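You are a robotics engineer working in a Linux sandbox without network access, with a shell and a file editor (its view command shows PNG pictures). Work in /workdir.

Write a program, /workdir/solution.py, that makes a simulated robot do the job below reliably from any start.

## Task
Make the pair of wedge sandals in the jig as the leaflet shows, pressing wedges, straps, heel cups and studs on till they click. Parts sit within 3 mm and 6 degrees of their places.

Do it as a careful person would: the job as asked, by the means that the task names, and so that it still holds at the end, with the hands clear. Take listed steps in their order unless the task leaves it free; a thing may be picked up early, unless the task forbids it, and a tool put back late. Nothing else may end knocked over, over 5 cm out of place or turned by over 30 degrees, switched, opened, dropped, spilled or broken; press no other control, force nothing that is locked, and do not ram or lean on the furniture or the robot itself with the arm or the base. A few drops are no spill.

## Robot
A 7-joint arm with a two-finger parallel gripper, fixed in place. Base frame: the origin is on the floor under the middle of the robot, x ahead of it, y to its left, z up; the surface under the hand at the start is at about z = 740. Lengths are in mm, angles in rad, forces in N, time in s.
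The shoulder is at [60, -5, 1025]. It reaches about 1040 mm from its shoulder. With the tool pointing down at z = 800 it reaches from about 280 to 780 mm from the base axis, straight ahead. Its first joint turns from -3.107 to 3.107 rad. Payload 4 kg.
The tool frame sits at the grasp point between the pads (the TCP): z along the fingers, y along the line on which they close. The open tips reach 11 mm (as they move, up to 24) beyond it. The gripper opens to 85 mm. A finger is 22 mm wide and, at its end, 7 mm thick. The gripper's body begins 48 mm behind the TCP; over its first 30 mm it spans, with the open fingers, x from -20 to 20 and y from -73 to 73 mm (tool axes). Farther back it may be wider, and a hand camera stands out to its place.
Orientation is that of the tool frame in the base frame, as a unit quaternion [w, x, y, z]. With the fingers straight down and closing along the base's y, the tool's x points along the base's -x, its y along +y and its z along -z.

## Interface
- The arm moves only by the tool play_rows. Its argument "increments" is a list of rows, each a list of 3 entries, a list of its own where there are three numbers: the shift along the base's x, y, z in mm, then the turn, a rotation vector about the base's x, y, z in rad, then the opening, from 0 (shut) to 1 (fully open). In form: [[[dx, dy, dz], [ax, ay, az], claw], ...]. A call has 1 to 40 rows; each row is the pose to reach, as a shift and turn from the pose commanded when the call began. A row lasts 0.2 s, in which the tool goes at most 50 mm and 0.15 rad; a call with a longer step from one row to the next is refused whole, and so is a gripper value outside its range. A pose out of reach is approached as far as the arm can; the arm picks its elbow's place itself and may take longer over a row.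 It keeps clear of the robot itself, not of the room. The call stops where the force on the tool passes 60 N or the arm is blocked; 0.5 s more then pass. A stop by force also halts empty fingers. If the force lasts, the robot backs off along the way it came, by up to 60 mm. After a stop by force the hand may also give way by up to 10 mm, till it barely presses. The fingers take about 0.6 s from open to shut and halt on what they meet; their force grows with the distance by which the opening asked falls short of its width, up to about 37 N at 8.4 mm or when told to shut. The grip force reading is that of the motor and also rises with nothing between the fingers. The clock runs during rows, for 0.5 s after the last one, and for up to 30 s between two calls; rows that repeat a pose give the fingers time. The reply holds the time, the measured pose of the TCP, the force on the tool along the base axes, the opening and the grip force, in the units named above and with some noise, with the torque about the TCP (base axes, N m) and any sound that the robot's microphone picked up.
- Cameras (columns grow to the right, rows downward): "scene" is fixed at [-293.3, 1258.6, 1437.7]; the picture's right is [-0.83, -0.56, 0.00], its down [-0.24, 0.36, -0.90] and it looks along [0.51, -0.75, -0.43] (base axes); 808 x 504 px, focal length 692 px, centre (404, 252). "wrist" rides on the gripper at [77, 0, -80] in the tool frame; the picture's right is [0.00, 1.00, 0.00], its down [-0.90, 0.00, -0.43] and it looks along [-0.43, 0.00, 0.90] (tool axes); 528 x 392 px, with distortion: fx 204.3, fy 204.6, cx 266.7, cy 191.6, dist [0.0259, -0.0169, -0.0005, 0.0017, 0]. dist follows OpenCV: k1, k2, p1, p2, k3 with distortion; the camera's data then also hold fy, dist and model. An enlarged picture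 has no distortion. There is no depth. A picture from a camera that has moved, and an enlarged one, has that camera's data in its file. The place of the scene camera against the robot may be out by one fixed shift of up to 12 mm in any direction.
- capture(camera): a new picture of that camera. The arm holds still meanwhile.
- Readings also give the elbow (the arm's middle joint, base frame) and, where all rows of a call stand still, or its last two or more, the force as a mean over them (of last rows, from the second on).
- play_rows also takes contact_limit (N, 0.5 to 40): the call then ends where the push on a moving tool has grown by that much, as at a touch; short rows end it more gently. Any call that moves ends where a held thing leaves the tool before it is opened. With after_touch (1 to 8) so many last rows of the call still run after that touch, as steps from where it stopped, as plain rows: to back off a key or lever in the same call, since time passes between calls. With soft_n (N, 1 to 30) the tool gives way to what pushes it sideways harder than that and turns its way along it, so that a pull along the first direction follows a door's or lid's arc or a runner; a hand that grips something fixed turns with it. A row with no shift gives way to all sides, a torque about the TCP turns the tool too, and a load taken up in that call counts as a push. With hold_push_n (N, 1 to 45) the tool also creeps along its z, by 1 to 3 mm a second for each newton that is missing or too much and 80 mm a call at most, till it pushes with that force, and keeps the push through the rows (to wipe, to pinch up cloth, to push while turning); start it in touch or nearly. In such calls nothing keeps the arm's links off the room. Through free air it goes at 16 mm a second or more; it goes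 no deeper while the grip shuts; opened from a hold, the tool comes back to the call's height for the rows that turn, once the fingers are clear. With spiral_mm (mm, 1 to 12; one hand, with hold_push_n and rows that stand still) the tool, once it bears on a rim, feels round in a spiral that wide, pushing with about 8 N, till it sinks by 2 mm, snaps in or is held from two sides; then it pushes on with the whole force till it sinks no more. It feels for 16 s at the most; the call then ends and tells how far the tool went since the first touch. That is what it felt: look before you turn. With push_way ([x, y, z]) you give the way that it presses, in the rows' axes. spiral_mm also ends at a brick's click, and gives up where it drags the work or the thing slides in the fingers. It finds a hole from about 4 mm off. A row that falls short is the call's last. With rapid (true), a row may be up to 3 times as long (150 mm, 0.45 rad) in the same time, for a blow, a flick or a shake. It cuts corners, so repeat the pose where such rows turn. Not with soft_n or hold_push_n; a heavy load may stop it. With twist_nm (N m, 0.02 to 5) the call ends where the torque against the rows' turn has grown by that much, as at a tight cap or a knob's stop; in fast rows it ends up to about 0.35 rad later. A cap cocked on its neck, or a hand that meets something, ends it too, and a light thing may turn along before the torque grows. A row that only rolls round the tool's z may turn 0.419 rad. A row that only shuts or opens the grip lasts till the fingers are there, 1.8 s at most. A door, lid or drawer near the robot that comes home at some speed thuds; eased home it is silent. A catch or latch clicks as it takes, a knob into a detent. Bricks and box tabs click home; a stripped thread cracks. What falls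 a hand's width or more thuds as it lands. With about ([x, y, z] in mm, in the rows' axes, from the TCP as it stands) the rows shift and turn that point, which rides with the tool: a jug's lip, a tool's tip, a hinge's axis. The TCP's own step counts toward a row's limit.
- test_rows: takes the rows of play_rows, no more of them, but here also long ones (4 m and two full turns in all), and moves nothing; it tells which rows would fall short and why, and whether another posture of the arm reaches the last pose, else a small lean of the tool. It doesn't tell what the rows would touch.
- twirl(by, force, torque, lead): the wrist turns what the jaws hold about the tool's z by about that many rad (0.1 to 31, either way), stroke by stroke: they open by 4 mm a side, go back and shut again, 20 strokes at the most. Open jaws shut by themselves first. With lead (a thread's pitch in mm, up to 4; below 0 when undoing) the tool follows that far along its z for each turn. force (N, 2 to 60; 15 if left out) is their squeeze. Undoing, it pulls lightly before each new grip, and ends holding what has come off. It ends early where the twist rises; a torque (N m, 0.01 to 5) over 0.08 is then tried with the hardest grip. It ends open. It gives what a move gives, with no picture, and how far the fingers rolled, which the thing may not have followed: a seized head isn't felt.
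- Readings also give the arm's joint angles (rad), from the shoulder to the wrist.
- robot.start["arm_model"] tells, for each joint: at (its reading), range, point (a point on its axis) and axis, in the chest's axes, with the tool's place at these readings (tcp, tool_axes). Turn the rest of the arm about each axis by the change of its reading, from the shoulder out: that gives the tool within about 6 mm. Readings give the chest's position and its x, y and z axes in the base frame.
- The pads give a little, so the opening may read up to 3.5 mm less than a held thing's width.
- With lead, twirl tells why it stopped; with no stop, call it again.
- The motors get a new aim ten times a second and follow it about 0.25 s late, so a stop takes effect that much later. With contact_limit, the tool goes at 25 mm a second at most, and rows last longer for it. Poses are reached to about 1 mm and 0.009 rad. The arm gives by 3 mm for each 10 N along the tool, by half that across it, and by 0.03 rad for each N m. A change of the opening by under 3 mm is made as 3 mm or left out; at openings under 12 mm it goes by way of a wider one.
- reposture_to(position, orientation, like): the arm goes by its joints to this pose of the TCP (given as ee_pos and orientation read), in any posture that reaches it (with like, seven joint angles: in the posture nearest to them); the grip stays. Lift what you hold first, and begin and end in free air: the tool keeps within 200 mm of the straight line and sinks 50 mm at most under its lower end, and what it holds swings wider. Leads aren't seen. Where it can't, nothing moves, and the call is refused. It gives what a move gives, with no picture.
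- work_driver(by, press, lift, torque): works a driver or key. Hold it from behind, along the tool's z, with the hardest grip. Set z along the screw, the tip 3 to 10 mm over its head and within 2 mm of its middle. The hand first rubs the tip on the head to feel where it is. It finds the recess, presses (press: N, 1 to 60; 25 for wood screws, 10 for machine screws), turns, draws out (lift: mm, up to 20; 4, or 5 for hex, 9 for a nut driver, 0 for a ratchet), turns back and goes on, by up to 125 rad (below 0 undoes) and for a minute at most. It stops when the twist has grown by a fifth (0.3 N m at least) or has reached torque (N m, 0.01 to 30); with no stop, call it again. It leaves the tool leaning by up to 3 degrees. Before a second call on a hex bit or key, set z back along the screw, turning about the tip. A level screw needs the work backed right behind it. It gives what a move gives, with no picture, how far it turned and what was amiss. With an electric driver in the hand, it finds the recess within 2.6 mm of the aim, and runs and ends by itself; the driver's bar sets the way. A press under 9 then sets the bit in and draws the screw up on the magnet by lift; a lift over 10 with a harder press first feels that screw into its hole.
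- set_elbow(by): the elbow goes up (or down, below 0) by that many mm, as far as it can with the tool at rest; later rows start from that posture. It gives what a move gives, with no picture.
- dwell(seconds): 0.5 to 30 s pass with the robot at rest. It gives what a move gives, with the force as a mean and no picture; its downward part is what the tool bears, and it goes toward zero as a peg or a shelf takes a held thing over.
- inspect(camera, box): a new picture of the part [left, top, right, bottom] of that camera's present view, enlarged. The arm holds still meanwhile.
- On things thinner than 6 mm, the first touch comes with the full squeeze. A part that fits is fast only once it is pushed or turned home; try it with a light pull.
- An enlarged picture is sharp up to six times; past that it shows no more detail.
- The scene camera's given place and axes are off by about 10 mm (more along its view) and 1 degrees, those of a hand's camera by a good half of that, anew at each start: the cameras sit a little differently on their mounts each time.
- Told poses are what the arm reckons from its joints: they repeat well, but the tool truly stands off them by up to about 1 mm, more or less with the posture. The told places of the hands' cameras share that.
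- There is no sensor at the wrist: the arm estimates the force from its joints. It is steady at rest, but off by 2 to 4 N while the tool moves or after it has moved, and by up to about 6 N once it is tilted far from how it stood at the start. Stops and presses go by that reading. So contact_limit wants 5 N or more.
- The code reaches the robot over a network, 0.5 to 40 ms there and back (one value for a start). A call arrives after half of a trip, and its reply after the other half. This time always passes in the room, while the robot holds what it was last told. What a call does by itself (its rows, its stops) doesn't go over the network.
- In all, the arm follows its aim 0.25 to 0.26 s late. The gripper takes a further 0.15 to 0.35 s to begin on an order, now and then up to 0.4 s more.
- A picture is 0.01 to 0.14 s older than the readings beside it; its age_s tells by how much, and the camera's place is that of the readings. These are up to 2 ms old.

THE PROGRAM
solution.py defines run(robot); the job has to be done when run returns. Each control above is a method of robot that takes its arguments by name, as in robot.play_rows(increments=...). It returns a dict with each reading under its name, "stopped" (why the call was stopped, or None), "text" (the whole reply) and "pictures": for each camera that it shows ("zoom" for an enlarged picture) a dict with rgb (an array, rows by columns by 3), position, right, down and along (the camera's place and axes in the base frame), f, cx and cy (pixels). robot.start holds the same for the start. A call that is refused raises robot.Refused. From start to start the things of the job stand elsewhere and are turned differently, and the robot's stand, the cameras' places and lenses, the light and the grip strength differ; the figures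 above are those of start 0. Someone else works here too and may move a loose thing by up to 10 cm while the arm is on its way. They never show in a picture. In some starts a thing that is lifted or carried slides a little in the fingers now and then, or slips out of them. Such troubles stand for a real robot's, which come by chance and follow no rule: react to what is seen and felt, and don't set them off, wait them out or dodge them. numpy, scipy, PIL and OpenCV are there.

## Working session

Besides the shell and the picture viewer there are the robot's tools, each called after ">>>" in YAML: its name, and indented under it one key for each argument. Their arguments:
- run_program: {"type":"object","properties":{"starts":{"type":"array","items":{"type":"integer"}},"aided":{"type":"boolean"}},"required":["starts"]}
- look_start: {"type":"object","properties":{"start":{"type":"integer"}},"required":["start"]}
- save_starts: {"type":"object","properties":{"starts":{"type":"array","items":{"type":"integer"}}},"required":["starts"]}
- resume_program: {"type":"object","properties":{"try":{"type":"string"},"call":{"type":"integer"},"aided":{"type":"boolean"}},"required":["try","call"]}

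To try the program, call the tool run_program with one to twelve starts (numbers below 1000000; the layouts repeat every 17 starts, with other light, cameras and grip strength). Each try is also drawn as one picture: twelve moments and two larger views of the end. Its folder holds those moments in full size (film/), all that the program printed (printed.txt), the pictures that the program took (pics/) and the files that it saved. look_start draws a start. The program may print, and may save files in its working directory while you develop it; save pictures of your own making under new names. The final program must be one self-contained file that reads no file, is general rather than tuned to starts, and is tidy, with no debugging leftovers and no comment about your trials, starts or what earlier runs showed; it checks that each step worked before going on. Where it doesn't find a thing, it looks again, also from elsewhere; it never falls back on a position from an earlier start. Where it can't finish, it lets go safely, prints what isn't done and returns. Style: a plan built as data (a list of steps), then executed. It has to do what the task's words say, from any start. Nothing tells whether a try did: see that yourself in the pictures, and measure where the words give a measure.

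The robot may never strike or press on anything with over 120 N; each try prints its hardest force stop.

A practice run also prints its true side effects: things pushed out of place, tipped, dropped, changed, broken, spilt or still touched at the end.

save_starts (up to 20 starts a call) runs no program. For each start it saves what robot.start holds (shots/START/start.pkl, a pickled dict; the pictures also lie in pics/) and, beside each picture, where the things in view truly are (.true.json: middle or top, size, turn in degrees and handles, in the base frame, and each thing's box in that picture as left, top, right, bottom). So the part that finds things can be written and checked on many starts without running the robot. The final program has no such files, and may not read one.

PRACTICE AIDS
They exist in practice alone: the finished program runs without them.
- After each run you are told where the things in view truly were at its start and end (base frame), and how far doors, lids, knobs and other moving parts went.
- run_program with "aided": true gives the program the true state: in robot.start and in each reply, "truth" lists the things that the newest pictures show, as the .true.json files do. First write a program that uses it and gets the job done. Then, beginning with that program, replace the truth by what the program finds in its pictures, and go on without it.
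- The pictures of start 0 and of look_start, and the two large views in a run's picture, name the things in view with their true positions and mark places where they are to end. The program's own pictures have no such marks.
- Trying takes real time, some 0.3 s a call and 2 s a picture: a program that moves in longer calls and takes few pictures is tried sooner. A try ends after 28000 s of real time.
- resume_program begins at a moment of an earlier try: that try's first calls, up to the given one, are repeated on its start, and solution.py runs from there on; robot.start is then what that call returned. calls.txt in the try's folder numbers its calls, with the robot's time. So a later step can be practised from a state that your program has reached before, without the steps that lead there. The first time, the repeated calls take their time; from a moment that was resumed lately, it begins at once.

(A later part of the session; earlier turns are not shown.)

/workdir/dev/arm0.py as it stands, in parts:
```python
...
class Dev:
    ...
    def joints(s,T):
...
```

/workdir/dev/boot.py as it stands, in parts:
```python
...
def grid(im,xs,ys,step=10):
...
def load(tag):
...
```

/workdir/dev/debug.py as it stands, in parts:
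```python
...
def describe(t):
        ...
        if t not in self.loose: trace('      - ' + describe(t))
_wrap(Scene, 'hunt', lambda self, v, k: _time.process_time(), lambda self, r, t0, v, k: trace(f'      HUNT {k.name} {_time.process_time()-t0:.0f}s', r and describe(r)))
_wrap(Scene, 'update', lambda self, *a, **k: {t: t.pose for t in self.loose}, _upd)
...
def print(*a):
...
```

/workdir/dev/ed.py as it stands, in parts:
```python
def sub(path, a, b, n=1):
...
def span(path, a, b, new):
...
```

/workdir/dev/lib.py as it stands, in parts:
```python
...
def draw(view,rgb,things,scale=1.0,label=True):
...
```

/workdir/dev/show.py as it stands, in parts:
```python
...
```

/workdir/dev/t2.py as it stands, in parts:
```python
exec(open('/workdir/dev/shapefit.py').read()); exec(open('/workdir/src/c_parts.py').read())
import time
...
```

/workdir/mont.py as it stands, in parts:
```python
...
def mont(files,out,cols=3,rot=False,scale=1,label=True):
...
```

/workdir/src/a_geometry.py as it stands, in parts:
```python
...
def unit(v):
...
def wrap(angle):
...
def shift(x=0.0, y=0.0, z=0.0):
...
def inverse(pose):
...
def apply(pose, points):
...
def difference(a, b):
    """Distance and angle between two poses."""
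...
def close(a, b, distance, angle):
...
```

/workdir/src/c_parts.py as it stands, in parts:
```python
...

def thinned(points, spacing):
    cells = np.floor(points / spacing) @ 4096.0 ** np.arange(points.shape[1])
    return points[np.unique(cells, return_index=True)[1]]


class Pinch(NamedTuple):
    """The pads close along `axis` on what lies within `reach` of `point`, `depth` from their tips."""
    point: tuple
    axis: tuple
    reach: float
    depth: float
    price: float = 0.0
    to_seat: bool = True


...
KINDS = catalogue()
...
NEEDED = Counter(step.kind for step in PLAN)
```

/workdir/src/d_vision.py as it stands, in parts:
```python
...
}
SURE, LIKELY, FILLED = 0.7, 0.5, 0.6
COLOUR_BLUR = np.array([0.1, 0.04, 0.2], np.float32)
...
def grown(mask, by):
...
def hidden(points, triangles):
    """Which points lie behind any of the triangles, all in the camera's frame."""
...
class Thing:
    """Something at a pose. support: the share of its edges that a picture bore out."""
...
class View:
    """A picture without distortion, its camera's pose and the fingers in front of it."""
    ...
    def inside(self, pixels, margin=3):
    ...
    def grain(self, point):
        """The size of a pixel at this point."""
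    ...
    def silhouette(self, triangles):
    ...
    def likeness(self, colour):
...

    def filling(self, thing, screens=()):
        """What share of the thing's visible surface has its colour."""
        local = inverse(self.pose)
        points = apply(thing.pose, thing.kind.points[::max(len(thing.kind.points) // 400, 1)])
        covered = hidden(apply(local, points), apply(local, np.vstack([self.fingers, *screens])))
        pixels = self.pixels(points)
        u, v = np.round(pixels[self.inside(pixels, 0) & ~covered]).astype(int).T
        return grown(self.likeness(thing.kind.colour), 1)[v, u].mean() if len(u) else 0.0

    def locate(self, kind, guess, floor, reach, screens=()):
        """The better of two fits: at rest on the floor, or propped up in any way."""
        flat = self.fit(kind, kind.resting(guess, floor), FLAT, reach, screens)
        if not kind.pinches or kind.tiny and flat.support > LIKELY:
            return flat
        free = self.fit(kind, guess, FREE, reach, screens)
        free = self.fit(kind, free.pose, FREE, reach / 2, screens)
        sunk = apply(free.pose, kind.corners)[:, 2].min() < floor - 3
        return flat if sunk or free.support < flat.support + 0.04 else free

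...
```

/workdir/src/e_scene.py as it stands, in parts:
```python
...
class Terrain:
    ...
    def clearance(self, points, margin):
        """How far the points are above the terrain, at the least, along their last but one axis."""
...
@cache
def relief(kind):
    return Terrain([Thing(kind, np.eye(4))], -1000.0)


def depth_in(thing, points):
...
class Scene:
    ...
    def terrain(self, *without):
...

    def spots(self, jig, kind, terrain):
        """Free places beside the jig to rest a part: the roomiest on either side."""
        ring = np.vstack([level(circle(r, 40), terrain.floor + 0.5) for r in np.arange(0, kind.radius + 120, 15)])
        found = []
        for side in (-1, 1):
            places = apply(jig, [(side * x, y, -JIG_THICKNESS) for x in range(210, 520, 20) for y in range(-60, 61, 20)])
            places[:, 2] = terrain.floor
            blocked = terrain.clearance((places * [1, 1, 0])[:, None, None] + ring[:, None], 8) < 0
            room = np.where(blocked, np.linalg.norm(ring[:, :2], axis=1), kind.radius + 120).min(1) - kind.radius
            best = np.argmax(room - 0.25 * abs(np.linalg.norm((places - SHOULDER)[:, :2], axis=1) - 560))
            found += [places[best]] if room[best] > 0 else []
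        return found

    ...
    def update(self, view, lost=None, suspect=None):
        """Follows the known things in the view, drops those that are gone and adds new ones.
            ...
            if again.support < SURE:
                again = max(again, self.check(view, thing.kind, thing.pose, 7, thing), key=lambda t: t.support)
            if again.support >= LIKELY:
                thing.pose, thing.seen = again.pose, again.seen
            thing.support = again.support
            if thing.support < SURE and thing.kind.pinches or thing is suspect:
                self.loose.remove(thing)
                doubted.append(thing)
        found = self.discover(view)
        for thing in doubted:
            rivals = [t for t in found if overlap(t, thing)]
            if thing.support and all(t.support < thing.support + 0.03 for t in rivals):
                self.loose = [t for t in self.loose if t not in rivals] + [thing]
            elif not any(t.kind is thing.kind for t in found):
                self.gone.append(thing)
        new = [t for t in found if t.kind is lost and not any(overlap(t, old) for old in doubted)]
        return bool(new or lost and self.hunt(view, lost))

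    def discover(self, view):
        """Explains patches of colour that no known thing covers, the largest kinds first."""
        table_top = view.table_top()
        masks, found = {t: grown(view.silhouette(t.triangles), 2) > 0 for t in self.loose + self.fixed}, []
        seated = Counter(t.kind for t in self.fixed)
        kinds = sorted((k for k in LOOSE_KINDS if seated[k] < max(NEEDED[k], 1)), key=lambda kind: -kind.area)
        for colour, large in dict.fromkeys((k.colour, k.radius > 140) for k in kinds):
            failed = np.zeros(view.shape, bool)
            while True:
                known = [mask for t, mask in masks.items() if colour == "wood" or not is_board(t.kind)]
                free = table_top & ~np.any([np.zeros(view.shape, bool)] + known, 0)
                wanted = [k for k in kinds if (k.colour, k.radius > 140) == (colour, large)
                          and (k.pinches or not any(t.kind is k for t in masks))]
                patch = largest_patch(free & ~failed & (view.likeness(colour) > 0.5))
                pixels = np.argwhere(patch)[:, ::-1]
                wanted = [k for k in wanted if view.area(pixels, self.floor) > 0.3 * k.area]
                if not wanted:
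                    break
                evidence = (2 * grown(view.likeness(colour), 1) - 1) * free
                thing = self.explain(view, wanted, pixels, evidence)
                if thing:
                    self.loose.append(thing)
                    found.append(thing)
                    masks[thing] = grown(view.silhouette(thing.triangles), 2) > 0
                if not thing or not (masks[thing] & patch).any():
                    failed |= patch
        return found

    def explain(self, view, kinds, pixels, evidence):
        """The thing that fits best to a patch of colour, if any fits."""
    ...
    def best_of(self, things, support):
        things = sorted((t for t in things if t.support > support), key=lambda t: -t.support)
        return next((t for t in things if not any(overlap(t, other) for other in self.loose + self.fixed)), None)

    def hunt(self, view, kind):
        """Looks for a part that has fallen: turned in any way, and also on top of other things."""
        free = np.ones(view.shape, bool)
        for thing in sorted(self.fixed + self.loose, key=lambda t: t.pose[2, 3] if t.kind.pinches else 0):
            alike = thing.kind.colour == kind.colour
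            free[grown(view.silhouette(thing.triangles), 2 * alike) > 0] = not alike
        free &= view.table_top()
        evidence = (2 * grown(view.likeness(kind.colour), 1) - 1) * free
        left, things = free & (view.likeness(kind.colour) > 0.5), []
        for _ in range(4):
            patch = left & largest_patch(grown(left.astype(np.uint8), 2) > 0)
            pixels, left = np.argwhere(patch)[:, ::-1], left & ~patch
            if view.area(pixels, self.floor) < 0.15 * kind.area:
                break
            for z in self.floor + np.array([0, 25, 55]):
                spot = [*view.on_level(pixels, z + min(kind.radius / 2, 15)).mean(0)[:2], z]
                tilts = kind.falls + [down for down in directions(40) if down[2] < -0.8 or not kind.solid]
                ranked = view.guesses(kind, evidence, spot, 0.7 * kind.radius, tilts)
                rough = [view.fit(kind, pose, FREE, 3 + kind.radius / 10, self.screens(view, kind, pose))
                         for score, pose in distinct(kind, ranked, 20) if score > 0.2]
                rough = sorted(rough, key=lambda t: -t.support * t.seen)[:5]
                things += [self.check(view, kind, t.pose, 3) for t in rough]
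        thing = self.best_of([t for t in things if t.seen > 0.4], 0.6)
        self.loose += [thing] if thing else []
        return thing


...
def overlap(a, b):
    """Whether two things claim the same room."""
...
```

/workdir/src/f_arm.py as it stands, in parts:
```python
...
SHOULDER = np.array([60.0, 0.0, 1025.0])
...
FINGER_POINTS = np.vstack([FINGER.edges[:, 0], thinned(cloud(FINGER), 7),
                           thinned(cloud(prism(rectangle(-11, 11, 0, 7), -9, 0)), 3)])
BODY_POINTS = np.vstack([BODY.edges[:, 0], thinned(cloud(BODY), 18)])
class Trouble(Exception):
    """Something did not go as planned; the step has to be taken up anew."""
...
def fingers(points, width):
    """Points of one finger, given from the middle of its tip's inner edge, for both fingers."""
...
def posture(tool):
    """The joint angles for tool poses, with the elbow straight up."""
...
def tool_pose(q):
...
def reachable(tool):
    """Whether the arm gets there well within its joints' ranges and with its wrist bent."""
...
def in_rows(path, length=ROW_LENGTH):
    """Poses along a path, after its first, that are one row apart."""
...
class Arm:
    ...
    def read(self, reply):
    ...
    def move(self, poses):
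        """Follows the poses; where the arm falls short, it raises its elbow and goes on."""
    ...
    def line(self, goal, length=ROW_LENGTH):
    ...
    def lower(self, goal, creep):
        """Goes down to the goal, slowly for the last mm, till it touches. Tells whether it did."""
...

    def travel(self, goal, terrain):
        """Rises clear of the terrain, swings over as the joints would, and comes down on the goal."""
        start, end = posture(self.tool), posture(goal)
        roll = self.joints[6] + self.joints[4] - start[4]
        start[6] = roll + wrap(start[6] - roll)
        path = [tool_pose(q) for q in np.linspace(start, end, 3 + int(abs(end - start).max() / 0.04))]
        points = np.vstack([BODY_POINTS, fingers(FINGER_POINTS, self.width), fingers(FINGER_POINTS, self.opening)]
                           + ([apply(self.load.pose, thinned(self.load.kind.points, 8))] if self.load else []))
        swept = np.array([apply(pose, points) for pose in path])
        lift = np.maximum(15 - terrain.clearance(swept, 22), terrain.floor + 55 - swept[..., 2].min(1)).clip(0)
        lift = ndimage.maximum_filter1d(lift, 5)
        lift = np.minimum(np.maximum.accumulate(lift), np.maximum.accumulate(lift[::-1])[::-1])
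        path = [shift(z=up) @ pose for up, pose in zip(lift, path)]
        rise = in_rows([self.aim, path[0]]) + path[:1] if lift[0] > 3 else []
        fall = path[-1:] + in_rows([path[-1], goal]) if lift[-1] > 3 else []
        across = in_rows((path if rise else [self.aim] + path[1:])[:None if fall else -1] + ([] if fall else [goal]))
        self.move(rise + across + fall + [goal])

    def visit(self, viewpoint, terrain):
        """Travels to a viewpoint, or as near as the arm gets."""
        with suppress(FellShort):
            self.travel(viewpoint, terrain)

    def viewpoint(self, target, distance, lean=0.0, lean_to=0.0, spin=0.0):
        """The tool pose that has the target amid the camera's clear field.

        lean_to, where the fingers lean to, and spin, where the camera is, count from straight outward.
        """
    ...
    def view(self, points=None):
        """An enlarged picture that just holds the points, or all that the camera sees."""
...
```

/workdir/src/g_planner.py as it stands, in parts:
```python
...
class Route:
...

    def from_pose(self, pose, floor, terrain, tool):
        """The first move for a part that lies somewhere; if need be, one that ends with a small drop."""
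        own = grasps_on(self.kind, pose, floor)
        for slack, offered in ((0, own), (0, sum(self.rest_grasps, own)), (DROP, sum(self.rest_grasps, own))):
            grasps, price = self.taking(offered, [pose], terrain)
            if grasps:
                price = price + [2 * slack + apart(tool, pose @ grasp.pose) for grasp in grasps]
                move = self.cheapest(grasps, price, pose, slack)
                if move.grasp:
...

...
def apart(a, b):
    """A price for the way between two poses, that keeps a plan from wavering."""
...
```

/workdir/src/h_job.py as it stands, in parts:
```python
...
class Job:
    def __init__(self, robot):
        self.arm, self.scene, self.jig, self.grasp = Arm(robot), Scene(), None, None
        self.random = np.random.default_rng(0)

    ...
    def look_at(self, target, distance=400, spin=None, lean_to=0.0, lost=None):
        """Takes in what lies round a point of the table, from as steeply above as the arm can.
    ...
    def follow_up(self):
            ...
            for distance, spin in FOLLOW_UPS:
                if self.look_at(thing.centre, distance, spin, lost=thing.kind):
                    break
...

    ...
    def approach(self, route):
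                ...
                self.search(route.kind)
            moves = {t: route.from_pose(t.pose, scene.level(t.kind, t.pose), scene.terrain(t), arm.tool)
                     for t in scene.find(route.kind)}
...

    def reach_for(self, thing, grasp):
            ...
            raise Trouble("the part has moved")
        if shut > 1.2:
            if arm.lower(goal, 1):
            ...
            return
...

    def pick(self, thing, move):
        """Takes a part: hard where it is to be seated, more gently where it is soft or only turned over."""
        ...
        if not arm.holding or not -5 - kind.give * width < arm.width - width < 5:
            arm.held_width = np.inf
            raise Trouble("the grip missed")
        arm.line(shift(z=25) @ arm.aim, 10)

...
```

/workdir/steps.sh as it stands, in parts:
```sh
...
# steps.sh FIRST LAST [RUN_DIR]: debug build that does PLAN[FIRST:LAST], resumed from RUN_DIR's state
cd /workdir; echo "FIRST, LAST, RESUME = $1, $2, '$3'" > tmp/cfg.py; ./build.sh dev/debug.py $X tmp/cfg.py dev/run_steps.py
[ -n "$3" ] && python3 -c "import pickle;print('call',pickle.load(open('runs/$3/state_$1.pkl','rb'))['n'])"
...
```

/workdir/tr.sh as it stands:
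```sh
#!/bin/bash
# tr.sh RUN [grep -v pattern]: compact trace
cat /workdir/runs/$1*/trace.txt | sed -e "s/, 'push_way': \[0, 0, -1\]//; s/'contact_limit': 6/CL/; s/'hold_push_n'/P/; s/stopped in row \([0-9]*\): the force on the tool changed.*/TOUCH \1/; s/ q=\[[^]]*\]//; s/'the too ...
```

>>> run_program:
  starts: [10,11,12,13]

```text
start 10: the program ran to its end; ended at 337 s after 205 calls; force stops 0; side effects: none; picture: runs/035_start10/film.png
truly, at the start (base frame, mm): left outsole middle [391.0, 281.0, 752.0], turned -91.0 degrees; left midsole middle [393.0, 407.0, 744.0], turned -83.0 degrees; large flower middle [672.0, -53.0, 743.0], turned -44.0 degrees; small flower middle [684.0, 196.0, 743.0], turned 170.0 degrees; right outsole middle [400.0, -103.0, 752.0], turned -90.0 degrees; right midsole middle [400.0, -209.0, 744.0], turned -90.0 degrees; large flower middle [589.0, 142.0, 743.0], turned 100.0 degrees; small flower middle [705.0, -170.0, 743.0], turned 180.0 degrees; left cork wedge middle [338.0, 610.0, 758.0], turned 16.0 degrees; left toe strap middle [513.0, 579.0, 755.0], turned -63.0 degrees; narrow strap middle [660.0, 477.0, 749.0], turned -95.0 degrees; instep strap middle [585.0, 362.0, 755.0], turned -159.0 degrees; heel cup middle [707.0, 392.0, 761.0], turned 71.0 degrees; flower stud middle [608.0, 230.0, 746.0], turned -72.0 degrees; right cork wedge middle [409.0, -387.0, 758.0], turned 158.0 degrees; right toe strap middle [571.0, -115.0, 760.0], turned 82.0 degrees
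truly, at the end (base frame, mm): left outsole middle [407.0, 157.0, 762.0], turned -91.0 degrees; left midsole middle [407.0, 157.0, 762.0], turned -91.0 degrees; large flower middle [672.0, -53.0, 743.0], turned -44.0 degrees; small flower middle [684.0, 196.0, 743.0], turned 170.0 degrees; right midsole middle [409.0, 42.0, 762.0], turned -90.0 degrees; large flower middle [589.0, 142.0, 743.0], turned 100.0 degrees; left cork wedge middle [407.0, 157.0, 785.0], turned -91.0 degrees; left toe strap middle [513.0, 579.0, 755.0], turned -63.0 degrees; narrow strap middle [660.0, 477.0, 749.0], turned -95.0 degrees; instep strap middle [585.0, 362.0, 755.0], turned -159.0 degrees; heel cup middle [707.0, 392.0, 761.0], turned 71.0 degrees; flower stud middle [608.0, 230.0, 746.0], turned -72.0 degrees; right cork wedge middle [409.0, 42.0, 785.0], turned -90.0 degrees; right toe strap middle [571.0, -115.0, 760.0], turned 82.0 degrees; narrow strap middle [623.0, -334.0, 752.0], turned 132.0 degrees; instep strap middle [625.0, -230.0, 753.0], turned -19.0 degrees
left toe strap: the left toe strap can't be taken
left toe strap: the left toe strap can't be taken
left toe strap: the left toe strap can't be taken
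left toe strap: the left toe strap can't be taken
left toe strap: the left toe strap can't be taken
left toe strap: the left toe strap can't be taken
left toe strap: the left toe strap can't be taken
left toe strap: the left toe strap can't be taken
Stopped: the left toe strap would not go on
Not done: left toe strap, right toe strap, left narrow strap, right narrow strap, left instep strap, right instep strap, left heel cup, right heel cup, left large flower, right large flower, left small flower, right small flower, left stud, right stud

start 11: the program ran to its end; ended at 915 s after 453 calls; force stops 0; side effects: none; picture: runs/035_start11/film.png
truly, at the start (base frame, mm): left outsole middle [461.0, 242.0, 752.0], turned -95.0 degrees; left midsole middle [461.0, 384.0, 744.0], turned -87.0 degrees; large flower middle [652.0, 138.0, 743.0], turned 135.0 degrees; right outsole middle [461.0, -154.0, 752.0], turned -89.0 degrees; right midsole middle [447.0, -258.0, 744.0], turned -93.0 degrees; large flower middle [735.0, -29.0, 743.0], turned 57.0 degrees; small flower middle [649.0, -42.0, 743.0], turned -5.0 degrees; left cork wedge middle [437.0, 529.0, 758.0], turned -71.0 degrees; left toe strap middle [684.0, 324.0, 751.0], turned -104.0 degrees; narrow strap middle [632.0, 590.0, 749.0], turned 22.0 degrees; instep strap middle [723.0, 148.0, 780.0], turned 93.0 degrees; heel cup middle [747.0, -142.0, 761.0], turned -55.0 degrees; flower stud middle [744.0, 420.0, 746.0], turned -178.0 degrees; right cork wedge middle [450.0, -365.0, 758.0], turned -90.0 degrees; right toe strap middle [512.0, -510.0, 751.0], turned -93.0 degrees; narrow strap middle [619.0, -356.0, 754.0], turned -171.0 degrees
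truly, at the end (base frame, mm): left outsole middle [459.0, 108.0, 762.0], turned -90.0 degrees; left midsole middle [459.0, 108.0, 762.0], turned -90.0 degrees; right outsole middle [459.0, -9.0, 762.0], turned -90.0 degrees; right midsole middle [458.0, -9.0, 762.0], turned -90.0 degrees; small flower middle [649.0, -42.0, 743.0], turned -5.0 degrees; left cork wedge middle [459.0, 108.0, 785.0], turned -90.0 degrees; left toe strap middle [522.0, 107.0, 808.0], turned 90.0 degrees; narrow strap middle [402.0, 440.0, 749.0], turned 30.0 degrees; instep strap middle [723.0, 148.0, 780.0], turned 93.0 degrees; heel cup middle [747.0, -142.0, 761.0], turned -55.0 degrees; right cork wedge middle [459.0, -9.0, 785.0], turned -90.0 degrees; right toe strap middle [522.0, -8.0, 808.0], turned 91.0 degrees; narrow strap middle [472.0, 112.0, 805.0], turned 90.0 degrees; instep strap middle [720.0, -273.0, 750.0], turned -113.0 degrees; heel cup middle [628.0, 37.0, 761.0], turned -102.0 degrees; strap holder middle [625.0, 355.0, 747.0], turned -90.0 degrees
right outsole: stopped in row 5: the held thing left the tool; the commanded pose is now the measured one
left toe strap: stopped in row 7: the held thing left the tool; the commanded pose is now the measured one
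left toe strap: stopped in row 4: the held thing left the tool; the commanded pose is now the measured one
right toe strap: stopped in row 4: the held thing left the tool; the commanded pose is now the measured one
left narrow strap: the part has moved
left narrow strap: the grip missed
right narrow strap: the fingers met something
right narrow strap: the fingers met something
right narrow strap: the fingers met something
right narrow strap: the fingers met something
right narrow strap: the fingers met something
right narrow strap: the fingers met something
right narrow strap: the fingers met something
right narrow strap: the fingers met something
Stopped: the right narrow strap would not go on
Not done: right narrow strap, left instep strap, right instep strap, left heel cup, right heel cup, left large flower, right large flower, left small flower, right small flower, left stud, right stud

start 12: the program ran to its end; ended at 1169 s after 678 calls; force stops 0; side effects: none; picture: runs/035_start12/film.png
truly, at the start (base frame, mm): left outsole middle [444.0, 205.0, 752.0], turned -90.0 degrees; left midsole middle [457.0, 312.0, 744.0], turned -94.0 degrees; large flower middle [706.0, 114.0, 743.0], turned -137.0 degrees; small flower middle [735.0, -10.0, 743.0], turned -80.0 degrees; right outsole middle [436.0, -192.0, 752.0], turned -92.0 degrees; right midsole middle [464.0, -309.0, 744.0], turned -86.0 degrees; large flower middle [640.0, -113.0, 743.0], turned -90.0 degrees; left cork wedge middle [424.0, 468.0, 758.0], turned -116.0 degrees; left toe strap middle [738.0, 484.0, 751.0], turned 123.0 degrees; narrow strap middle [822.0, 303.0, 749.0], turned -24.0 degrees; instep strap middle [601.0, 387.0, 755.0], turned 22.0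 degrees; heel cup middle [740.0, 212.0, 761.0], turned 36.0 degrees; flower stud middle [643.0, 40.0, 746.0], turned 6.0 degrees; right cork wedge middle [457.0, -464.0, 758.0], turned 72.0 degrees; right toe strap middle [719.0, -215.0, 751.0], turned 160.0 degrees; narrow strap middle [730.0, -336.0, 749.0], turned -94.0 degrees
truly, at the end (base frame, mm): left outsole middle [458.0, 58.0, 762.0], turned -89.0 degrees; left midsole middle [457.0, 57.0, 762.0], turned -89.0 degrees; large flower middle [521.0, 58.0, 824.0], turned -141.0 degrees; small flower middle [521.0, 58.0, 831.0], turned -90.0 degrees; right outsole middle [459.0, -57.0, 762.0], turned -91.0 degrees; right midsole middle [458.0, -57.0, 762.0], turned -90.0 degrees; large flower middle [522.0, -57.0, 824.0], turned -90.0 degrees; small flower middle [522.0, -57.0, 831.0], turned -90.0 degrees; left cork wedge middle [458.0, 58.0, 785.0], turned -89.0 degrees; left toe strap middle [521.0, 58.0, 808.0], turned -89.0 degrees; narrow strap middle [472.0, -62.0, 805.0], turned -90.0 degrees; instep strap middle [424.0, 62.0, 815.0], turned 91.0 degrees; heel cup middle [363.0, -59.0, 814.0], turned -90.0 degrees; flower stud middle [521.0, 58.0, 841.0], turned 5.0 degrees; right cork wedge middle [459.0, -57.0, 785.0], turned -90.0 degrees; right toe strap middle [522.0, -57.0, 808.0], turned -90.0 degrees
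left outsole: stopped in row 3: the held thing left the tool; the commanded pose is now the measured one
right toe strap: stopped in row 4: the held thing left the tool; the commanded pose is now the measured one
left narrow strap: stopped in row 4: the held thing left the tool; the commanded pose is now the measured one
right narrow strap: the arm fell short
right narrow strap: the arm fell short
Both sandals are made.

start 13: the program ran to its end; ended at 1442 s after 754 calls; force stops 0; side effects: none; picture: runs/035_start13/film.png
truly, at the start (base frame, mm): left outsole middle [221.0, 432.0, 752.0], turned -43.0 degrees; left midsole middle [132.0, 514.0, 744.0], turned -45.0 degrees; large flower middle [353.0, 782.0, 743.0], turned 11.0 degrees; small flower middle [343.0, 687.0, 743.0], turned 6.0 degrees; right outsole middle [489.0, 123.0, 752.0], turned -46.0 degrees; right midsole middle [572.0, 65.0, 744.0], turned -45.0 degrees; large flower middle [578.0, 346.0, 743.0], turned -42.0 degrees; small flower middle [671.0, 357.0, 743.0], turned -96.0 degrees; left cork wedge middle [22.0, 586.0, 758.0], turned 141.0 degrees; left toe strap middle [152.0, 709.0, 756.0], turned -62.0 degrees; narrow strap middle [423.0, 587.0, 749.0], turned -178.0 degrees; instep strap middle [258.0, 644.0, 755.0], turned 87.0 degrees; heel cup middle [465.0, 476.0, 761.0], turned -77.0 degrees; flower stud middle [538.0, 275.0, 746.0], turned -134.0 degrees; right cork wedge middle [695.0, -59.0, 758.0], turned -91.0 degrees; right toe strap middle [651.0, 238.0, 761.0], turned 15.0 degrees
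truly, at the end (base frame, mm): left outsole middle [318.0, 330.0, 762.0], turned -44.0 degrees; left midsole middle [318.0, 330.0, 762.0], turned -44.0 degrees; large flower middle [445.0, 294.0, 824.0], turned 7.0 degrees; small flower middle [444.0, 293.0, 831.0], turned 16.0 degrees; right outsole middle [401.0, 248.0, 762.0], turned -44.0 degrees; right midsole middle [401.0, 249.0, 762.0], turned -44.0 degrees; large flower middle [363.0, 375.0, 824.0], turned -44.0 degrees; small flower middle [363.0, 375.0, 831.0], turned -103.0 degrees; left cork wedge middle [319.0, 330.0, 785.0], turned -44.0 degrees; left toe strap middle [363.0, 375.0, 807.0], turned -44.0 degrees; narrow strap middle [324.0, 343.0, 805.0], turned 136.0 degrees; instep strap middle [380.0, 221.0, 815.0], turned 136.0 degrees; heel cup middle [335.0, 178.0, 814.0], turned -44.0 degrees; flower stud middle [444.0, 294.0, 841.0], turned -148.0 degrees; right cork wedge middle [401.0, 248.0, 785.0], turned -44.0 degrees; right toe strap middle [444.0, 294.0, 808.0], turned -44.0 degrees
right toe strap: the part has moved
left narrow strap: the grip missed
left narrow strap: the part has moved
left narrow strap: the narrow strap does not keep its place
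Both sandals are made.
```

```bash
cd /workdir; cat > f.sh <<'EOF'
#!/bin/bash
sed -e 's/ d=\[[^]]*\]//; s/stopped in row \([0-9]*\): the held thing.*/LEFT \1/; s/ [0-9]*\.[0-9]s play/ /; s/ seen=[0-9.]*//; s/\([0-9]\{3\}\)\.[0-9]*/\1/g' | cut -c1-120
EOF
chmod +x f.sh; echo == 10; ./tr.sh 035_start10 'w=[0-9.]*/[01] $' | grep "toe strap" | ./f.sh | head -24; echo == 11; ./tr.sh 035_start11  | grep -B14 -A1 -m1 "^!!.*right narrow.*met" | ./f.sh;  ./tr.sh 035_start11  | grep -B9 -A1 -m1 "^!!.*grip missed" | ./f.sh; echo == 12;  grep -B6 -A2 "^!!.*fell short" runs/035_start12/trace.txt | grep -v view | sed 's/F=.*q=/q=/' | ./f.sh
```

```text
== 10
 + right toe strap c=[ 570 -114 757] yaw=82.9 tilt=100 sup=0.93
 + left toe strap c=[511 605 753] yaw=-112 tilt=98.8 sup=0.59
 + right toe strap c=[507 579 759] yaw=-69.6 tilt=96.7 sup=0.59
 - left toe strap c=[511 605 753] yaw=-112 tilt=98.8 sup=0.38
 HUNT left toe strap 0s None
 HUNT left toe strap 0s None
 HUNT left toe strap 0s None
STEP 6 left toe strap call=147 t=236 cpu=36
 HUNT left toe strap 5s None
 HUNT left toe strap 0s None
 HUNT left toe strap 0s None
 HUNT left toe strap 0s None
 HUNT left toe strap 0s None
 HUNT left toe strap 0s None
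 HUNT left toe strap 0s None
 HUNT left toe strap 0s None
 HUNT left toe strap 0s None
 HUNT left toe strap 6s left toe strap c=[518 576 770] yaw=-59.4 tilt=110 sup=0.72
 + left toe strap c=[518 576 770] yaw=-59.4 tilt=110 sup=0.72
!! left toe strap: the left toe strap can't be taken
!! left toe strap: the left toe strap can't be taken
!! left toe strap: the left toe strap can't be taken
!! left toe strap: the left toe strap can't be taken
!! left toe strap: the left toe strap can't be taken
== 11
 #383 [1] p=[629, 564, 768] F=[0.1, -0.3, -1.0] w=7.8/44 
 #384 [4] p=[629, 564, 793] F=[0.5, -0.4, -1.8] w=7.8/44 
 #385 [11] p=[402, 414, 786] F=[-0.2, -1.2, -0.8] w=7.8/44 
 load sup=0.84 moved [ 1.54 -0. -0.22] [1.3 2. 1.1]
 REST [387 466 747] [87.75 23.51 23.51] price=15.7 goal=[402 415 769]
 #387 [2] p=[402, 415, 780] F=[-0.2, -1.6, -1.4] w=7.8/44 
 #388 [8] {CL} p=[403, 415, 768] F=[0.2, 0.3, 0.0] w=7.8/44 TOUCH 8
 #389 [1] p=[403, 415, 768] F=[0.1, 0.8, -1.6] w=18.5/0 
 #390 [4] p=[403, 416, 813] F=[-0.7, -1.3, -0.9] w=18.5/0 
 #391 [21] p=[404, 439, 824] F=[0.0, -0.1, -1.5] w=69.9/0 
 #392 [3] p=[404, 439, 820] F=[0.5, -0.7, -0.2] w=69.9/0 
 PICK narrow strap c=[401 441 748] yaw=29.7 tilt=91.1 sup=0.96 w=59.7 lean=52 goal=[403 438 759]
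 #394 [3] p=[403, 438, 790] F=[0.7, -0.8, -2.4] w=69.9/0 
 #396 [13] {CL} p=[402, 438, 759] F=[0.0, -1.2, 0.2] w=69.9/0 TOUCH 10
!! right narrow strap: the fingers met something
 #397 [11] p=[403, 438, 908] F=[0.4, -0.1, -0.3] w=69.9/0 
 - narrow strap c=[ 615 -373 771] yaw=89.4 tilt=12.6 sup=0.00
 #315 [5] p=[567, -361, 991] F=[0.3, -1.5, -1.5] w=70.3/0 
 HUNT narrow strap 13s narrow strap c=[ 614 -283 794] yaw=-57.7 tilt=80.8 sup=0.69
 + narrow strap c=[ 614 -283 794] yaw=-57.7 tilt=80.8 sup=0.69
 #317 [14] p=[619, -284, 896] F=[0.8, -1.0, 1.1] w=28.5/0 
 PICK narrow strap c=[ 615 -285 794] yaw=-55.1 tilt=80.1 sup=0.70 w=18.1 lean=39 goal=[ 620 -282 835]
 #319 [3] p=[620, -282, 867] F=[1.7, -2.3, -0.1] w=28.5/0 
 #321 [8] {CL} p=[620, -282, 835] F=[-1.2, -2.0, 0.1] w=28.5/0 
 #322 [1] p=[621, -282, 835] F=[-1.3, -2.2, 0.0] w=0.0/32 
!! left narrow strap: the grip missed
 #323 [1] p=[621, -282, 835] F=[-1.3, -2.2, 0.1] w=28.1/0 
== 12
   #365 [2]  p=[801, 325, 765] F=[-0.6, 0.8, 3.6] w=14.0/0   
   #366 [1]  p=[801, 326, 765] F=[0.0, 1.5, 3.5] w=4.0/38   
   #367 [4]  p=[800, 325, 788] F=[0.1, 1.1, -0.3] w=4.0/39   
   #368 [21]  p=[799, 324, 936] q=[ 0.3  1.3 -0.7  0.1  0.3  1.5  0.8]  {'out of reach, approached as far as the arm can
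   #369 662s set_[0] {'by': 200} p=[799, 324, 936] F=[0.8, 1.1, -0.1] w=4.0/39   {'out of reach, approached as far as th
   #370 [21]  p=[800, 309, 947] q=[ 0.3  1.3 -0.7  0.   0.3  1.5  0.8]  {'out of reach, approached as far as the arm can
!! right narrow strap: the arm fell short
   #371 [2]  p=[799, 307, 957] F=[-0.1, -0.1, -1.4] w=4.0/39   
   #372 [21]  p=[803, 287, 966] q=[ 0.2  1.3 -0.7  0.   0.3  1.5  0.9]  {'out of reach, approached as far as the arm can
   #373 668s set_[0] {'by': 200} p=[802, 287, 965] F=[0.5, 0.4, -1.0] w=4.0/39   {'out of reach, approached as far as th
   #374 [21]  p=[806, 265, 970] q=[ 0.2  1.2 -0.7  0.1  0.3  1.5  0.9]  {'out of reach, approached as far as the arm can
!! right narrow strap: the arm fell short
   #375 [2]  p=[804, 265, 979] F=[0.4, 0.4, -0.8] w=4.0/39   
   #376 [21]  p=[814, 211, 978] q=[ 0.1  1.2 -0.4  0.   0.   1.6  1. ]  {'out of reach, approached as far as the arm can
```

```bash
cd /workdir; ./tr.sh 035_start11  | grep -B4 "^!!.*right narrow.*met" | ./f.sh | sed -n 7,18p; grep -A9 "#376 " runs/035_start12/trace.txt | grep -v view | sed 's/F=.*q=/q=/' | ./f.sh; grep -B8 "#365 " runs/035_start12/trace.txt | grep PICK | ./f.sh;  n=$(grep -A1 "#317 " runs/035_start11/trace.txt | grep -o "view [0-9]*" | cut -d' ' -f2); python3 dev/show.py 035_start11 $((n-1)) $n $((n+1)) -c 3 -s 0.8; cp tmp/a.png tmp/b.png; python3 dev/show.py 035_start10 -1 -2 -4 -c 3 -s 0.8; python3 mont.py tmp/b.png tmp/a.png -o tmp/c.png -c 1
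```

```text
 #400 [19] p=[403, 440, 821] F=[1.7, -1.3, 1.2] w=69.9/0 
 PICK narrow strap c=[401 441 748] yaw=29.7 tilt=91.0 sup=0.96 w=59.7 lean=52 goal=[403 438 759]
 #402 [3] p=[402, 437, 790] F=[1.6, -0.2, 2.1] w=69.9/0 
 #404 [13] {CL} p=[403, 438, 759] F=[2.3, -1.4, 1.9] w=69.9/0 TOUCH 12
!! right narrow strap: the fingers met something
--
 #408 [19] p=[403, 440, 820] F=[0.0, -0.7, 0.2] w=69.9/0 
 PICK narrow strap c=[401 441 747] yaw=29.8 tilt=90.1 sup=0.92 w=59.7 lean=52 goal=[402 439 759]
 #410 [3] p=[402, 439, 788] F=[2.3, -0.5, -0.8] w=69.9/0 
 #412 [12] {CL} p=[402, 439, 759] F=[2.0, -0.6, 0.1] w=69.9/0 TOUCH 10
!! right narrow strap: the fingers met something
--
   #376 [21]  p=[814, 211, 978] q=[ 0.1  1.2 -0.4  0.   0.   1.6  1. ]  {'out of reach, approached as far as the arm can
   #377 676s set_[0] {'by': 200} p=[814, 211, 978] F=[0.4, 0.3, -0.2] w=4.0/39   {'out of reach, approached as far as th
   #378 [20]  p=[397, -407, 801] q=[-0.6  1.2  1.   1.2 -1.1  1.7  2.8]  
   #379 [20] {'contact_limit': 6} p=[398, -407, 766] F=[0.7, -0.6, 0.6] w=4.0/39  stopped in row 16: the force on the to
   #380 [1]  p=[398, -407, 766] F=[1.1, -0.4, 0.8] w=14.0/0   
   #381 [4]  p=[398, -407, 810] F=[-0.3, 1.9, 0.2] w=14.0/0   
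   #382 [12]  p=[366, -415, 980] q=[-0.2  0.9  1.5  1.5 -1.   1.5  1.7]  
      + narrow strap     c=[ 418 -431   748] yaw=-24.0 tilt=90.0 sup=0.69
   #384 [12]  p=[418, -432, 822] q=[-1.   1.3  0.5  0.7 -1.   1.9  2.5]  
  PICK narrow strap     c=[821 303 748] yaw=-23.4 tilt=90.0 sup=0.71 w=3.9 lean=26 goal=[801 325 766]
```

View /workdir/tmp/c.png

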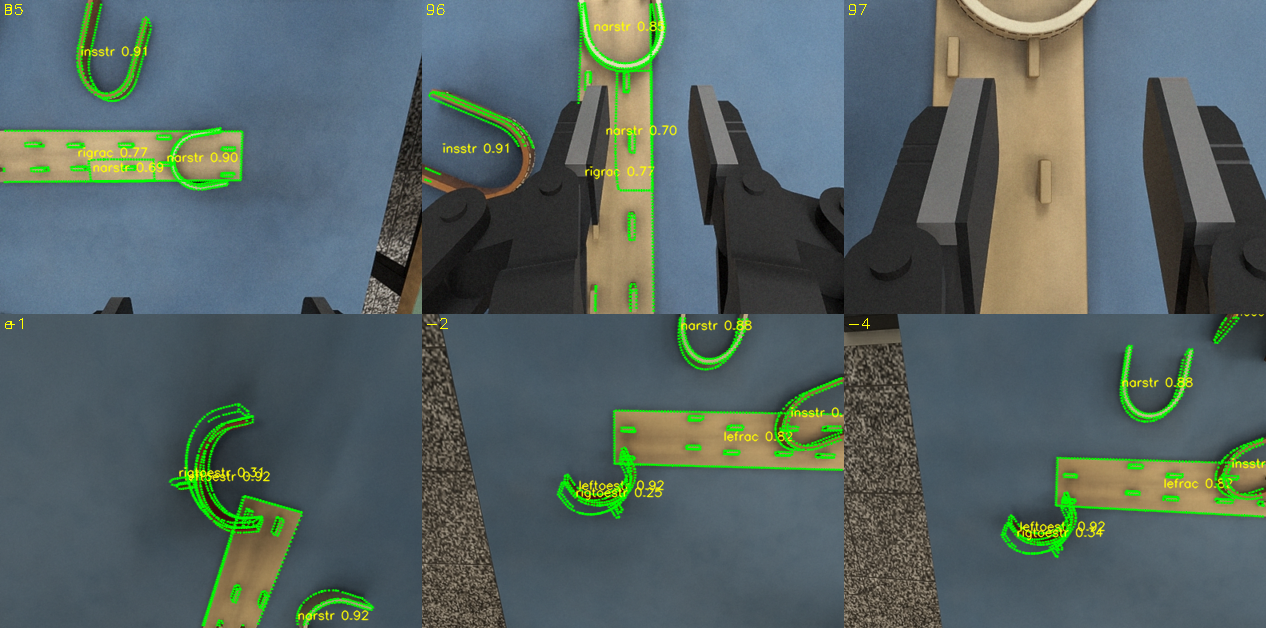

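```bash
cd /workdir; cat > tmp/e.py <<'EOF'
exec(open('/workdir/dev/ed.py').read())
span('src/d_vision.py','    def filling(','    def locate(','''    def filling(self, thing, screens=()):
        """What share of the thing's visible area has its colour."""
        local, kind = inverse(self.pose), thing.kind
        points = apply(thing.pose, kind.points[::1 + len(kind.points) // 3000])
        points = points[spaced(self.pixels(points), kind.radius / 12 / self.grain(thing.centre))]
        covered = hidden(apply(local, points), apply(local, np.vstack([self.fingers, *screens])))
        pixels = self.pixels(points)
        u, v = np.round(pixels[self.inside(pixels, 0) & ~covered]).astype(int).T
        return grown(self.likeness(kind.colour), 1)[v, u].mean() if len(u) else 0.0

''')
span('src/c_parts.py','def thinned(','class Pinch','''def spaced(points, spacing):
    """The numbers of some points, one from each cell of a grid."""
    cells = np.floor(points / spacing) @ 4096.0 ** np.arange(points.shape[1])
    return np.unique(cells, return_index=True)[1]


def thinned(points, spacing):
    return points[spaced(points, spacing)]


''')
span('src/e_scene.py','        found = self.discover(view)\n        for thing in doubted','    def discover(','''        found = self.discover(view)

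        def turned_up():
            return any(t.kind is lost and not any(t.kind is old.kind and overlap(t, old) for old in doubted)
                       for t in found)

        if lost and not turned_up():
            found += self.hunt(view, lost)
        for thing in doubted:
            rivals = [t for t in self.loose if t.kind.pinches and overlap(t, thing)]
            if thing.support > POOR and all(t.support < thing.support + 0.03 for t in rivals):
                self.loose = [t for t in self.loose if t not in rivals] + [thing]
            elif not any(t.kind is thing.kind for t in found):
                self.gone.append(thing)
        found = [t for t in found if t in self.loose]
        return turned_up()

''')
sub('src/e_scene.py','''        thing = self.best_of([t for t in things if t.seen > 0.4], 0.6)
        self.loose += [thing] if thing else []
        return thing
''','''        found = self.best_of([t for t in things if t.seen > 0.4], 0.6)
        self.loose += found
        return found
''')
sub('src/e_scene.py','''        things = sorted((t for t in things if t.support > support), key=lambda t: -t.support)
        return next((t for t in things if not any(overlap(t, other) for other in self.loose + self.fixed)), None)
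''','''        """The best of the things that there is room for, as a list of one or none."""
        for thing in sorted((t for t in things if t.support > support), key=lambda t: -t.support):
            if not any(overlap(thing, other) for other in self.loose + self.fixed):
                return [thing]
        return []
''')
sub('src/e_scene.py','''                thing = self.explain(view, wanted, pixels, evidence)
                if thing:
                    self.loose.append(thing)
                    found.append(thing)
                    masks[thing] = grown(view.silhouette(thing.triangles), 2) > 0
                if not thing or not (masks[thing] & patch).any():
''','''                new = self.explain(view, wanted, pixels, evidence)
                masks.update({t: grown(view.silhouette(t.triangles), 2) > 0 for t in new})
                self.loose += new
                found += new
                if not any((masks[t] & patch).any() for t in new):
''')
sub('src/e_scene.py','''    def spots(self''','''    def lacks(self, kind):
        """Whether fewer parts of a sort are known for sure than the pair takes."""
        return sum(t.kind is kind and t.support >= SURE for t in self.loose + self.fixed) < NEEDED[kind]

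    def spots(self''')
sub('src/d_vision.py','SURE, LIKELY, FILLED = 0.7, 0.5, 0.6','SURE, LIKELY, POOR, FILLED = 0.7, 0.5, 0.35, 0.6')
sub('src/h_job.py','''                if self.look_at(thing.centre, distance, spin, lost=thing.kind):''','''                if not self.scene.lacks(thing.kind) or self.look_at(thing.centre, distance, spin, lost=thing.kind):''')
# reach_for
span('src/h_job.py','        if shut > 1.2:','    def pick(','''        touched = arm.lower(shift(z=-opened - 4) @ goal, 7) if shut < 2.5 else arm.lower(goal, 1)
        if touched and arm.tool[2, 3] - goal[2, 3] > max(4.5 - opened, 2):
            self.spurned.append(goal)
            raise Trouble("the fingers met something")
        if shut < 2.5:
            arm.line(shift(z=(arm.tool[2, 3] - goal[2, 3] + opened) * touched) @ goal)

''')
sub('src/h_job.py','''            arm.held_width = np.inf
            raise Trouble("the grip missed")''','''            arm.held_width = np.inf
            self.spurned.append(thing.pose @ move.grasp.pose)
            raise Trouble("the grip missed")''')
sub('src/h_job.py','''        self.random = np''','''        self.spurned, self.random = [], np''')
sub('src/h_job.py','''scene.terrain(t), arm.tool)''','''scene.terrain(t), arm.tool, self.spurned)''')
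sub('src/g_planner.py','''    def from_pose(self, pose, floor, terrain, tool):
        """The first move for a part that lies somewhere; if need be, one that ends with a small drop."""
''','''    def from_pose(self, pose, floor, terrain, tool, spurned=()):
        """The first move for a part that lies somewhere; if need be, one that ends with a small drop.

        spurned: poses of the tool at which a grip has failed.
        """
        def bias(goal):
            return apart(tool, goal) + 4 * sum(close(goal, failed, 6, 0.2) for failed in spurned)

''')
sub('src/g_planner.py','[2 * slack + apart(tool, pose @ grasp.pose) for grasp in grasps]','[2 * slack + bias(pose @ grasp.pose) for grasp in grasps]')
span('src/f_arm.py','    def travel(self','    def visit(','''    def travel(self, goal, terrain):
        """Rises clear of the terrain, swings over as the joints would, and comes down on the goal.

        It draws in towards the shoulder on the way where that saves height or reach.
        """
        start, end = posture(self.tool), posture(goal)
        roll = self.joints[6] + self.joints[4] - start[4]
        start[6] = roll + wrap(start[6] - roll)
        swing = np.array([tool_pose(q) for q in np.linspace(start, end, 3 + int(abs(end - start).max() / 0.04))])
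        share = np.linspace(0, 1, len(swing))
        inward = unit((SHOULDER - swing[:, :3, 3]) * [1, 1, 0]) * np.minimum(5 * share * (1 - share), 1)[:, None]
        points = np.vstack([BODY_POINTS, fingers(FINGER_POINTS, self.width), fingers(FINGER_POINTS, self.opening)]
                           + ([apply(self.load.pose, thinned(self.load.kind.points, 8))] if self.load else []))
        options = []
        for pull in np.array([0, 0.15, 0.3]) * difference(self.tool, goal)[0]:
            path = swing.copy()
            path[:, :3, 3] += pull * inward
            lift = terrain.lift(np.array([apply(pose, points) for pose in path]))
            path[:, 2, 3] += lift
            options.append((lift.max() + 0.7 * pull + 500 * np.mean(~reachable(path)), lift, list(path)))
        _, lift, path = min(options, key=lambda option: option[0])
        rise = in_rows([self.aim, path[0]]) + path[:1] if lift[0] > 3 else []
        fall = path[-1:] + in_rows([path[-1], goal]) if lift[-1] > 3 else []
        across = in_rows([path[0] if rise else self.aim, *path[1:-1], path[-1] if fall else goal])
        self.move(rise + across + fall + [goal])

''')
sub('src/e_scene.py','''

@cache
def relief''','''
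    def lift(self, swept):
        """By how much to raise each step of a motion so that it passes well clear: up once, then down."""
        lift = np.maximum(15 - self.clearance(swept, 22), self.floor + 55 - swept[..., 2].min(1)).clip(0)
        lift = ndimage.maximum_filter1d(lift, 5)
        return np.minimum(np.maximum.accumulate(lift), np.maximum.accumulate(lift[::-1])[::-1])


@cache
def relief''')
sub('dev/debug.py',"r and describe(r)","[describe(t) for t in r]")
EOF
python3 tmp/e.py; python3 dev/t4.py 2 4 5 6 8 9 10 11 12 13 14 15 2>&1 | cut -c1-330; ./tr.sh 035_start13 'w=[0-9.]*/[01] $' | awk '/^STEP 7/{f=1} /^STEP 9/{f=0} f' | grep '^!!\|^ [-+~] \|HUNT\|PICK' | ./f.sh | head -40
```

```text
2: 15s
4: 16s N=3 narrow strap: [ 616. -377.  774.] t14 s0.59;
5: 15s MISS right toe strap[764.0, 323.0, 751.0] t91; N=2 left toe strap: [766. 326. 750.] t90 s0.68; N=0 right toe strap: ; N=1 stud: ;
6: 18s N=1 stud: ;
8: 14s MISS large flower[660.0, 169.0, 743.0] t0; N=1 large flower: ;
9: 16s MISS large flower[640.0, -13.0, 743.0] t0; N=1 large flower: ;
10: 15s MISS left toe strap[513.0, 579.0, 755.0] t113; N=0 left toe strap: ; N=2 right toe strap: [514. 578. 756.] t113 s0.58; N=1 stud: ;
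11: 18s
12: 16s N=1 instep strap: ; N=1 stud: ;
13: 18s MISS right toe strap[651.0, 238.0, 761.0] t82; N=3 narrow strap: [771.  98. 773.] t11 s0.55;
14: 18s
15: 17s
 - narrow strap c=[692 165 772] yaw=135 tilt=0.0 sup=0.00
 - right toe strap c=[649 241 758 ] yaw=8.7 tilt=96.1 sup=0.00
 HUNT narrow strap 23s narrow strap c=[735 134 829 ] yaw=78.6 tilt=93.0 sup=0.77
 + narrow strap c=[735 134 829 ] yaw=78.6 tilt=93.0 sup=0.77
 + right toe strap c=[651 239 754] yaw=12.2 tilt=90.0 sup=0.68
 + narrow strap c=[743 125 772] yaw=-93.7 tilt=94.4 sup=0.57
 + stud c=[539 273 745] yaw=-0.8 tilt=0.0 sup=0.60
 - stud c=[539 273 745] yaw=12.6 tilt=0.0 sup=0.54
 PICK right toe strap c=[651 239 754] yaw=12.2 tilt=90.0 sup=0.41 w=75.4 lean=53 goal=[646 251 769]
!! right toe strap: the part has moved
 + stud c=[722 378 745] yaw=1.1 tilt=0.0 sup=0.65
 - stud c=[721 378 745] yaw=1.1 tilt=0.0 sup=0.61
 - narrow strap c=[735 134 829 ] yaw=78.6 tilt=93.0 sup=0.00
 HUNT narrow strap 11s narrow strap c=[697 168 789] yaw=-176 tilt=84.6 sup=0.73
 + narrow strap c=[697 168 789] yaw=-176 tilt=84.6 sup=0.73
 - right toe strap c=[652 238 759] yaw=14.6 tilt=88.1 sup=0.00
 - narrow strap c=[774 135 771] yaw=135 tilt=1.5 sup=0.00
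 HUNT right toe strap 5s None
 - narrow strap c=[697 168 789] yaw=-176 tilt=84.6 sup=0.00
 + right toe strap c=[662 240 754] yaw=14.7 tilt=90.0 sup=0.63
 + right toe strap c=[652 240 753] yaw=11.2 tilt=88.4 sup=0.59
 - right toe strap c=[662 240 754] yaw=14.7 tilt=90.0 sup=0.00
 HUNT narrow strap 22s narrow strap c=[759 142 828 ] yaw=135 tilt=4.9 sup=0.68
 + narrow strap c=[759 142 828 ] yaw=135 tilt=4.9 sup=0.68
 - right toe strap c=[652 240 753] yaw=11.2 tilt=88.4 sup=0.00
 HUNT right toe strap 5s None
 + right toe strap c=[662 241 754] yaw=15.6 tilt=90.0 sup=0.61
 + right toe strap c=[652 240 754] yaw=11.3 tilt=88.2 sup=0.58
 - right toe strap c=[662 241 754] yaw=15.6 tilt=90.0 sup=0.00
 PICK right toe strap c=[652 240 754] yaw=11.3 tilt=88.2 sup=0.58 w=75.4 lean=53 goal=[647 252 769]
 PICK right toe strap c=[622 -27.9 771] yaw=-0.6 tilt=0.0 sup=0.85 w=21.7 lean=0 goal=[622 -27.9 798]
 - narrow strap c=[759 142 828 ] yaw=135 tilt=4.9 sup=0.00
 - narrow strap c=[743 121 775 ] yaw=-117 tilt=91.7 sup=0.00
 HUNT narrow strap 4s narrow strap c=[755 154 819] yaw=142 tilt=84.4 sup=0.75
 + narrow strap c=[755 154 819] yaw=142 tilt=84.4 sup=0.75
 + narrow strap c=[758 105 773] yaw=-166 tilt=86.7 sup=0.78
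 - narrow strap c=[755 154 819] yaw=142 tilt=84.4 sup=0.00
 + narrow strap c=[763 99.4 772 ] yaw=135 tilt=6.0 sup=0.60
 PICK narrow strap c=[757 107 788] yaw=-87.9 tilt=96.2 sup=0.77 w=18.1 lean=45 goal=[740 128 823]
!! left narrow strap: the grip missed
```

```bash
cd /workdir; cat > dev/t24.py <<'EOF'
exec(open('/workdir/dev/lib.py').read())
ims=[]
for run in ('035_start13','031_start4','035_start11'):
    L=pickle.load(open(f'runs/{run}/log.pkl','rb')); n=0
    for e in L:
        ph=[(nm,p,s) for nm,p,s in e['fits'] if nm=='narrow strap' and apply(p,KINDS[nm].centre)[2]>765 and any('rack' in m and np.linalg.norm((apply(inverse(q),apply(p,KINDS[nm].centre))/[160,45,1e9]))<1.2 for m,q,_ in e['fits'])]
        v=None
        for nm,p,s in ph[:1]:
            v=View(e['pic'],e['tool']@e['mount'],e['fingers'].astype(float),e['blue']); t=Thing(KINDS[nm],p,s)
            m=(v.silhouette(t.triangles)>0)&v.open
            if m.sum()<300 or v.filling(t)<0.3 or n>=2: continue
            n+=1; racks=[Thing(KINDS[a],q) for a,q,_ in e['fits'] if 'rack' in a]; rm=np.any([v.silhouette(r.triangles)>0 for r in racks],0)&v.open
            print(run,f'sup {s:.2f} fill {v.filling(t):.2f} tint',np.median(v.tint[m],0),'rack',np.percentile(v.tint[rm],[10,50,90],axis=0).T.round(2).tolist(),'rgb',np.median(e['pic']['rgb'][m],0),'blue',v.blue)
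            ims.append(draw(v,e['pic']['rgb'],[t]))
mont(ims,'/workdir/tmp/a.png',3,scale=.8)
EOF
python3 dev/t24.py
```

```text
035_start13 sup 0.55 fill 0.81 tint [0.73 0.05 0.35] rack [[0.71, 0.76, 0.79], [0.03, 0.05, 0.06], [-0.11, 0.26, 0.37]] rgb [241. 197. 139.] blue [-0.2   0.02  4.92]
035_start13 sup 0.63 fill 0.88 tint [0.72 0.05 0.39] rack [[0.69, 0.76, 0.8], [0.02, 0.05, 0.06], [-0.15, 0.25, 0.39]] rgb [249. 205. 146.] blue [-0.21  0.02  4.91]
031_start4 sup 0.50 fill 0.68 tint [0.77 0.04 0.12] rack [[0.74, 0.81, 0.85], [0.04, 0.06, 0.07], [-0.13, 0.24, 0.37]] rgb [155. 123.  82.] blue [-0.17  0.03  4.67]
031_start4 sup 0.50 fill 0.54 tint [ 0.78  0.05 -0.08] rack [[0.76, 0.79, 0.82], [0.04, 0.06, 0.07], [-0.27, 0.25, 0.33]] rgb [116.  92.  64.] blue [-0.16  0.03  4.61]
035_start11 sup 0.63 fill 0.67 tint [0.75 0.04 0.23] rack [[0.71, 0.77, 0.8], [0.03, 0.04, 0.06], [0.02, 0.24, 0.35]] rgb [167.  147.  113.5] blue [-0.38  0.02  4.76]
035_start11 sup 0.69 fill 0.66 tint [0.76 0.04 0.35] rack [[0.73, 0.77, 0.79], [0.03, 0.04, 0.05], [0.07, 0.27, 0.37]] rgb [193. 169. 130.] blue [-0.38  0.02  4.78]
```

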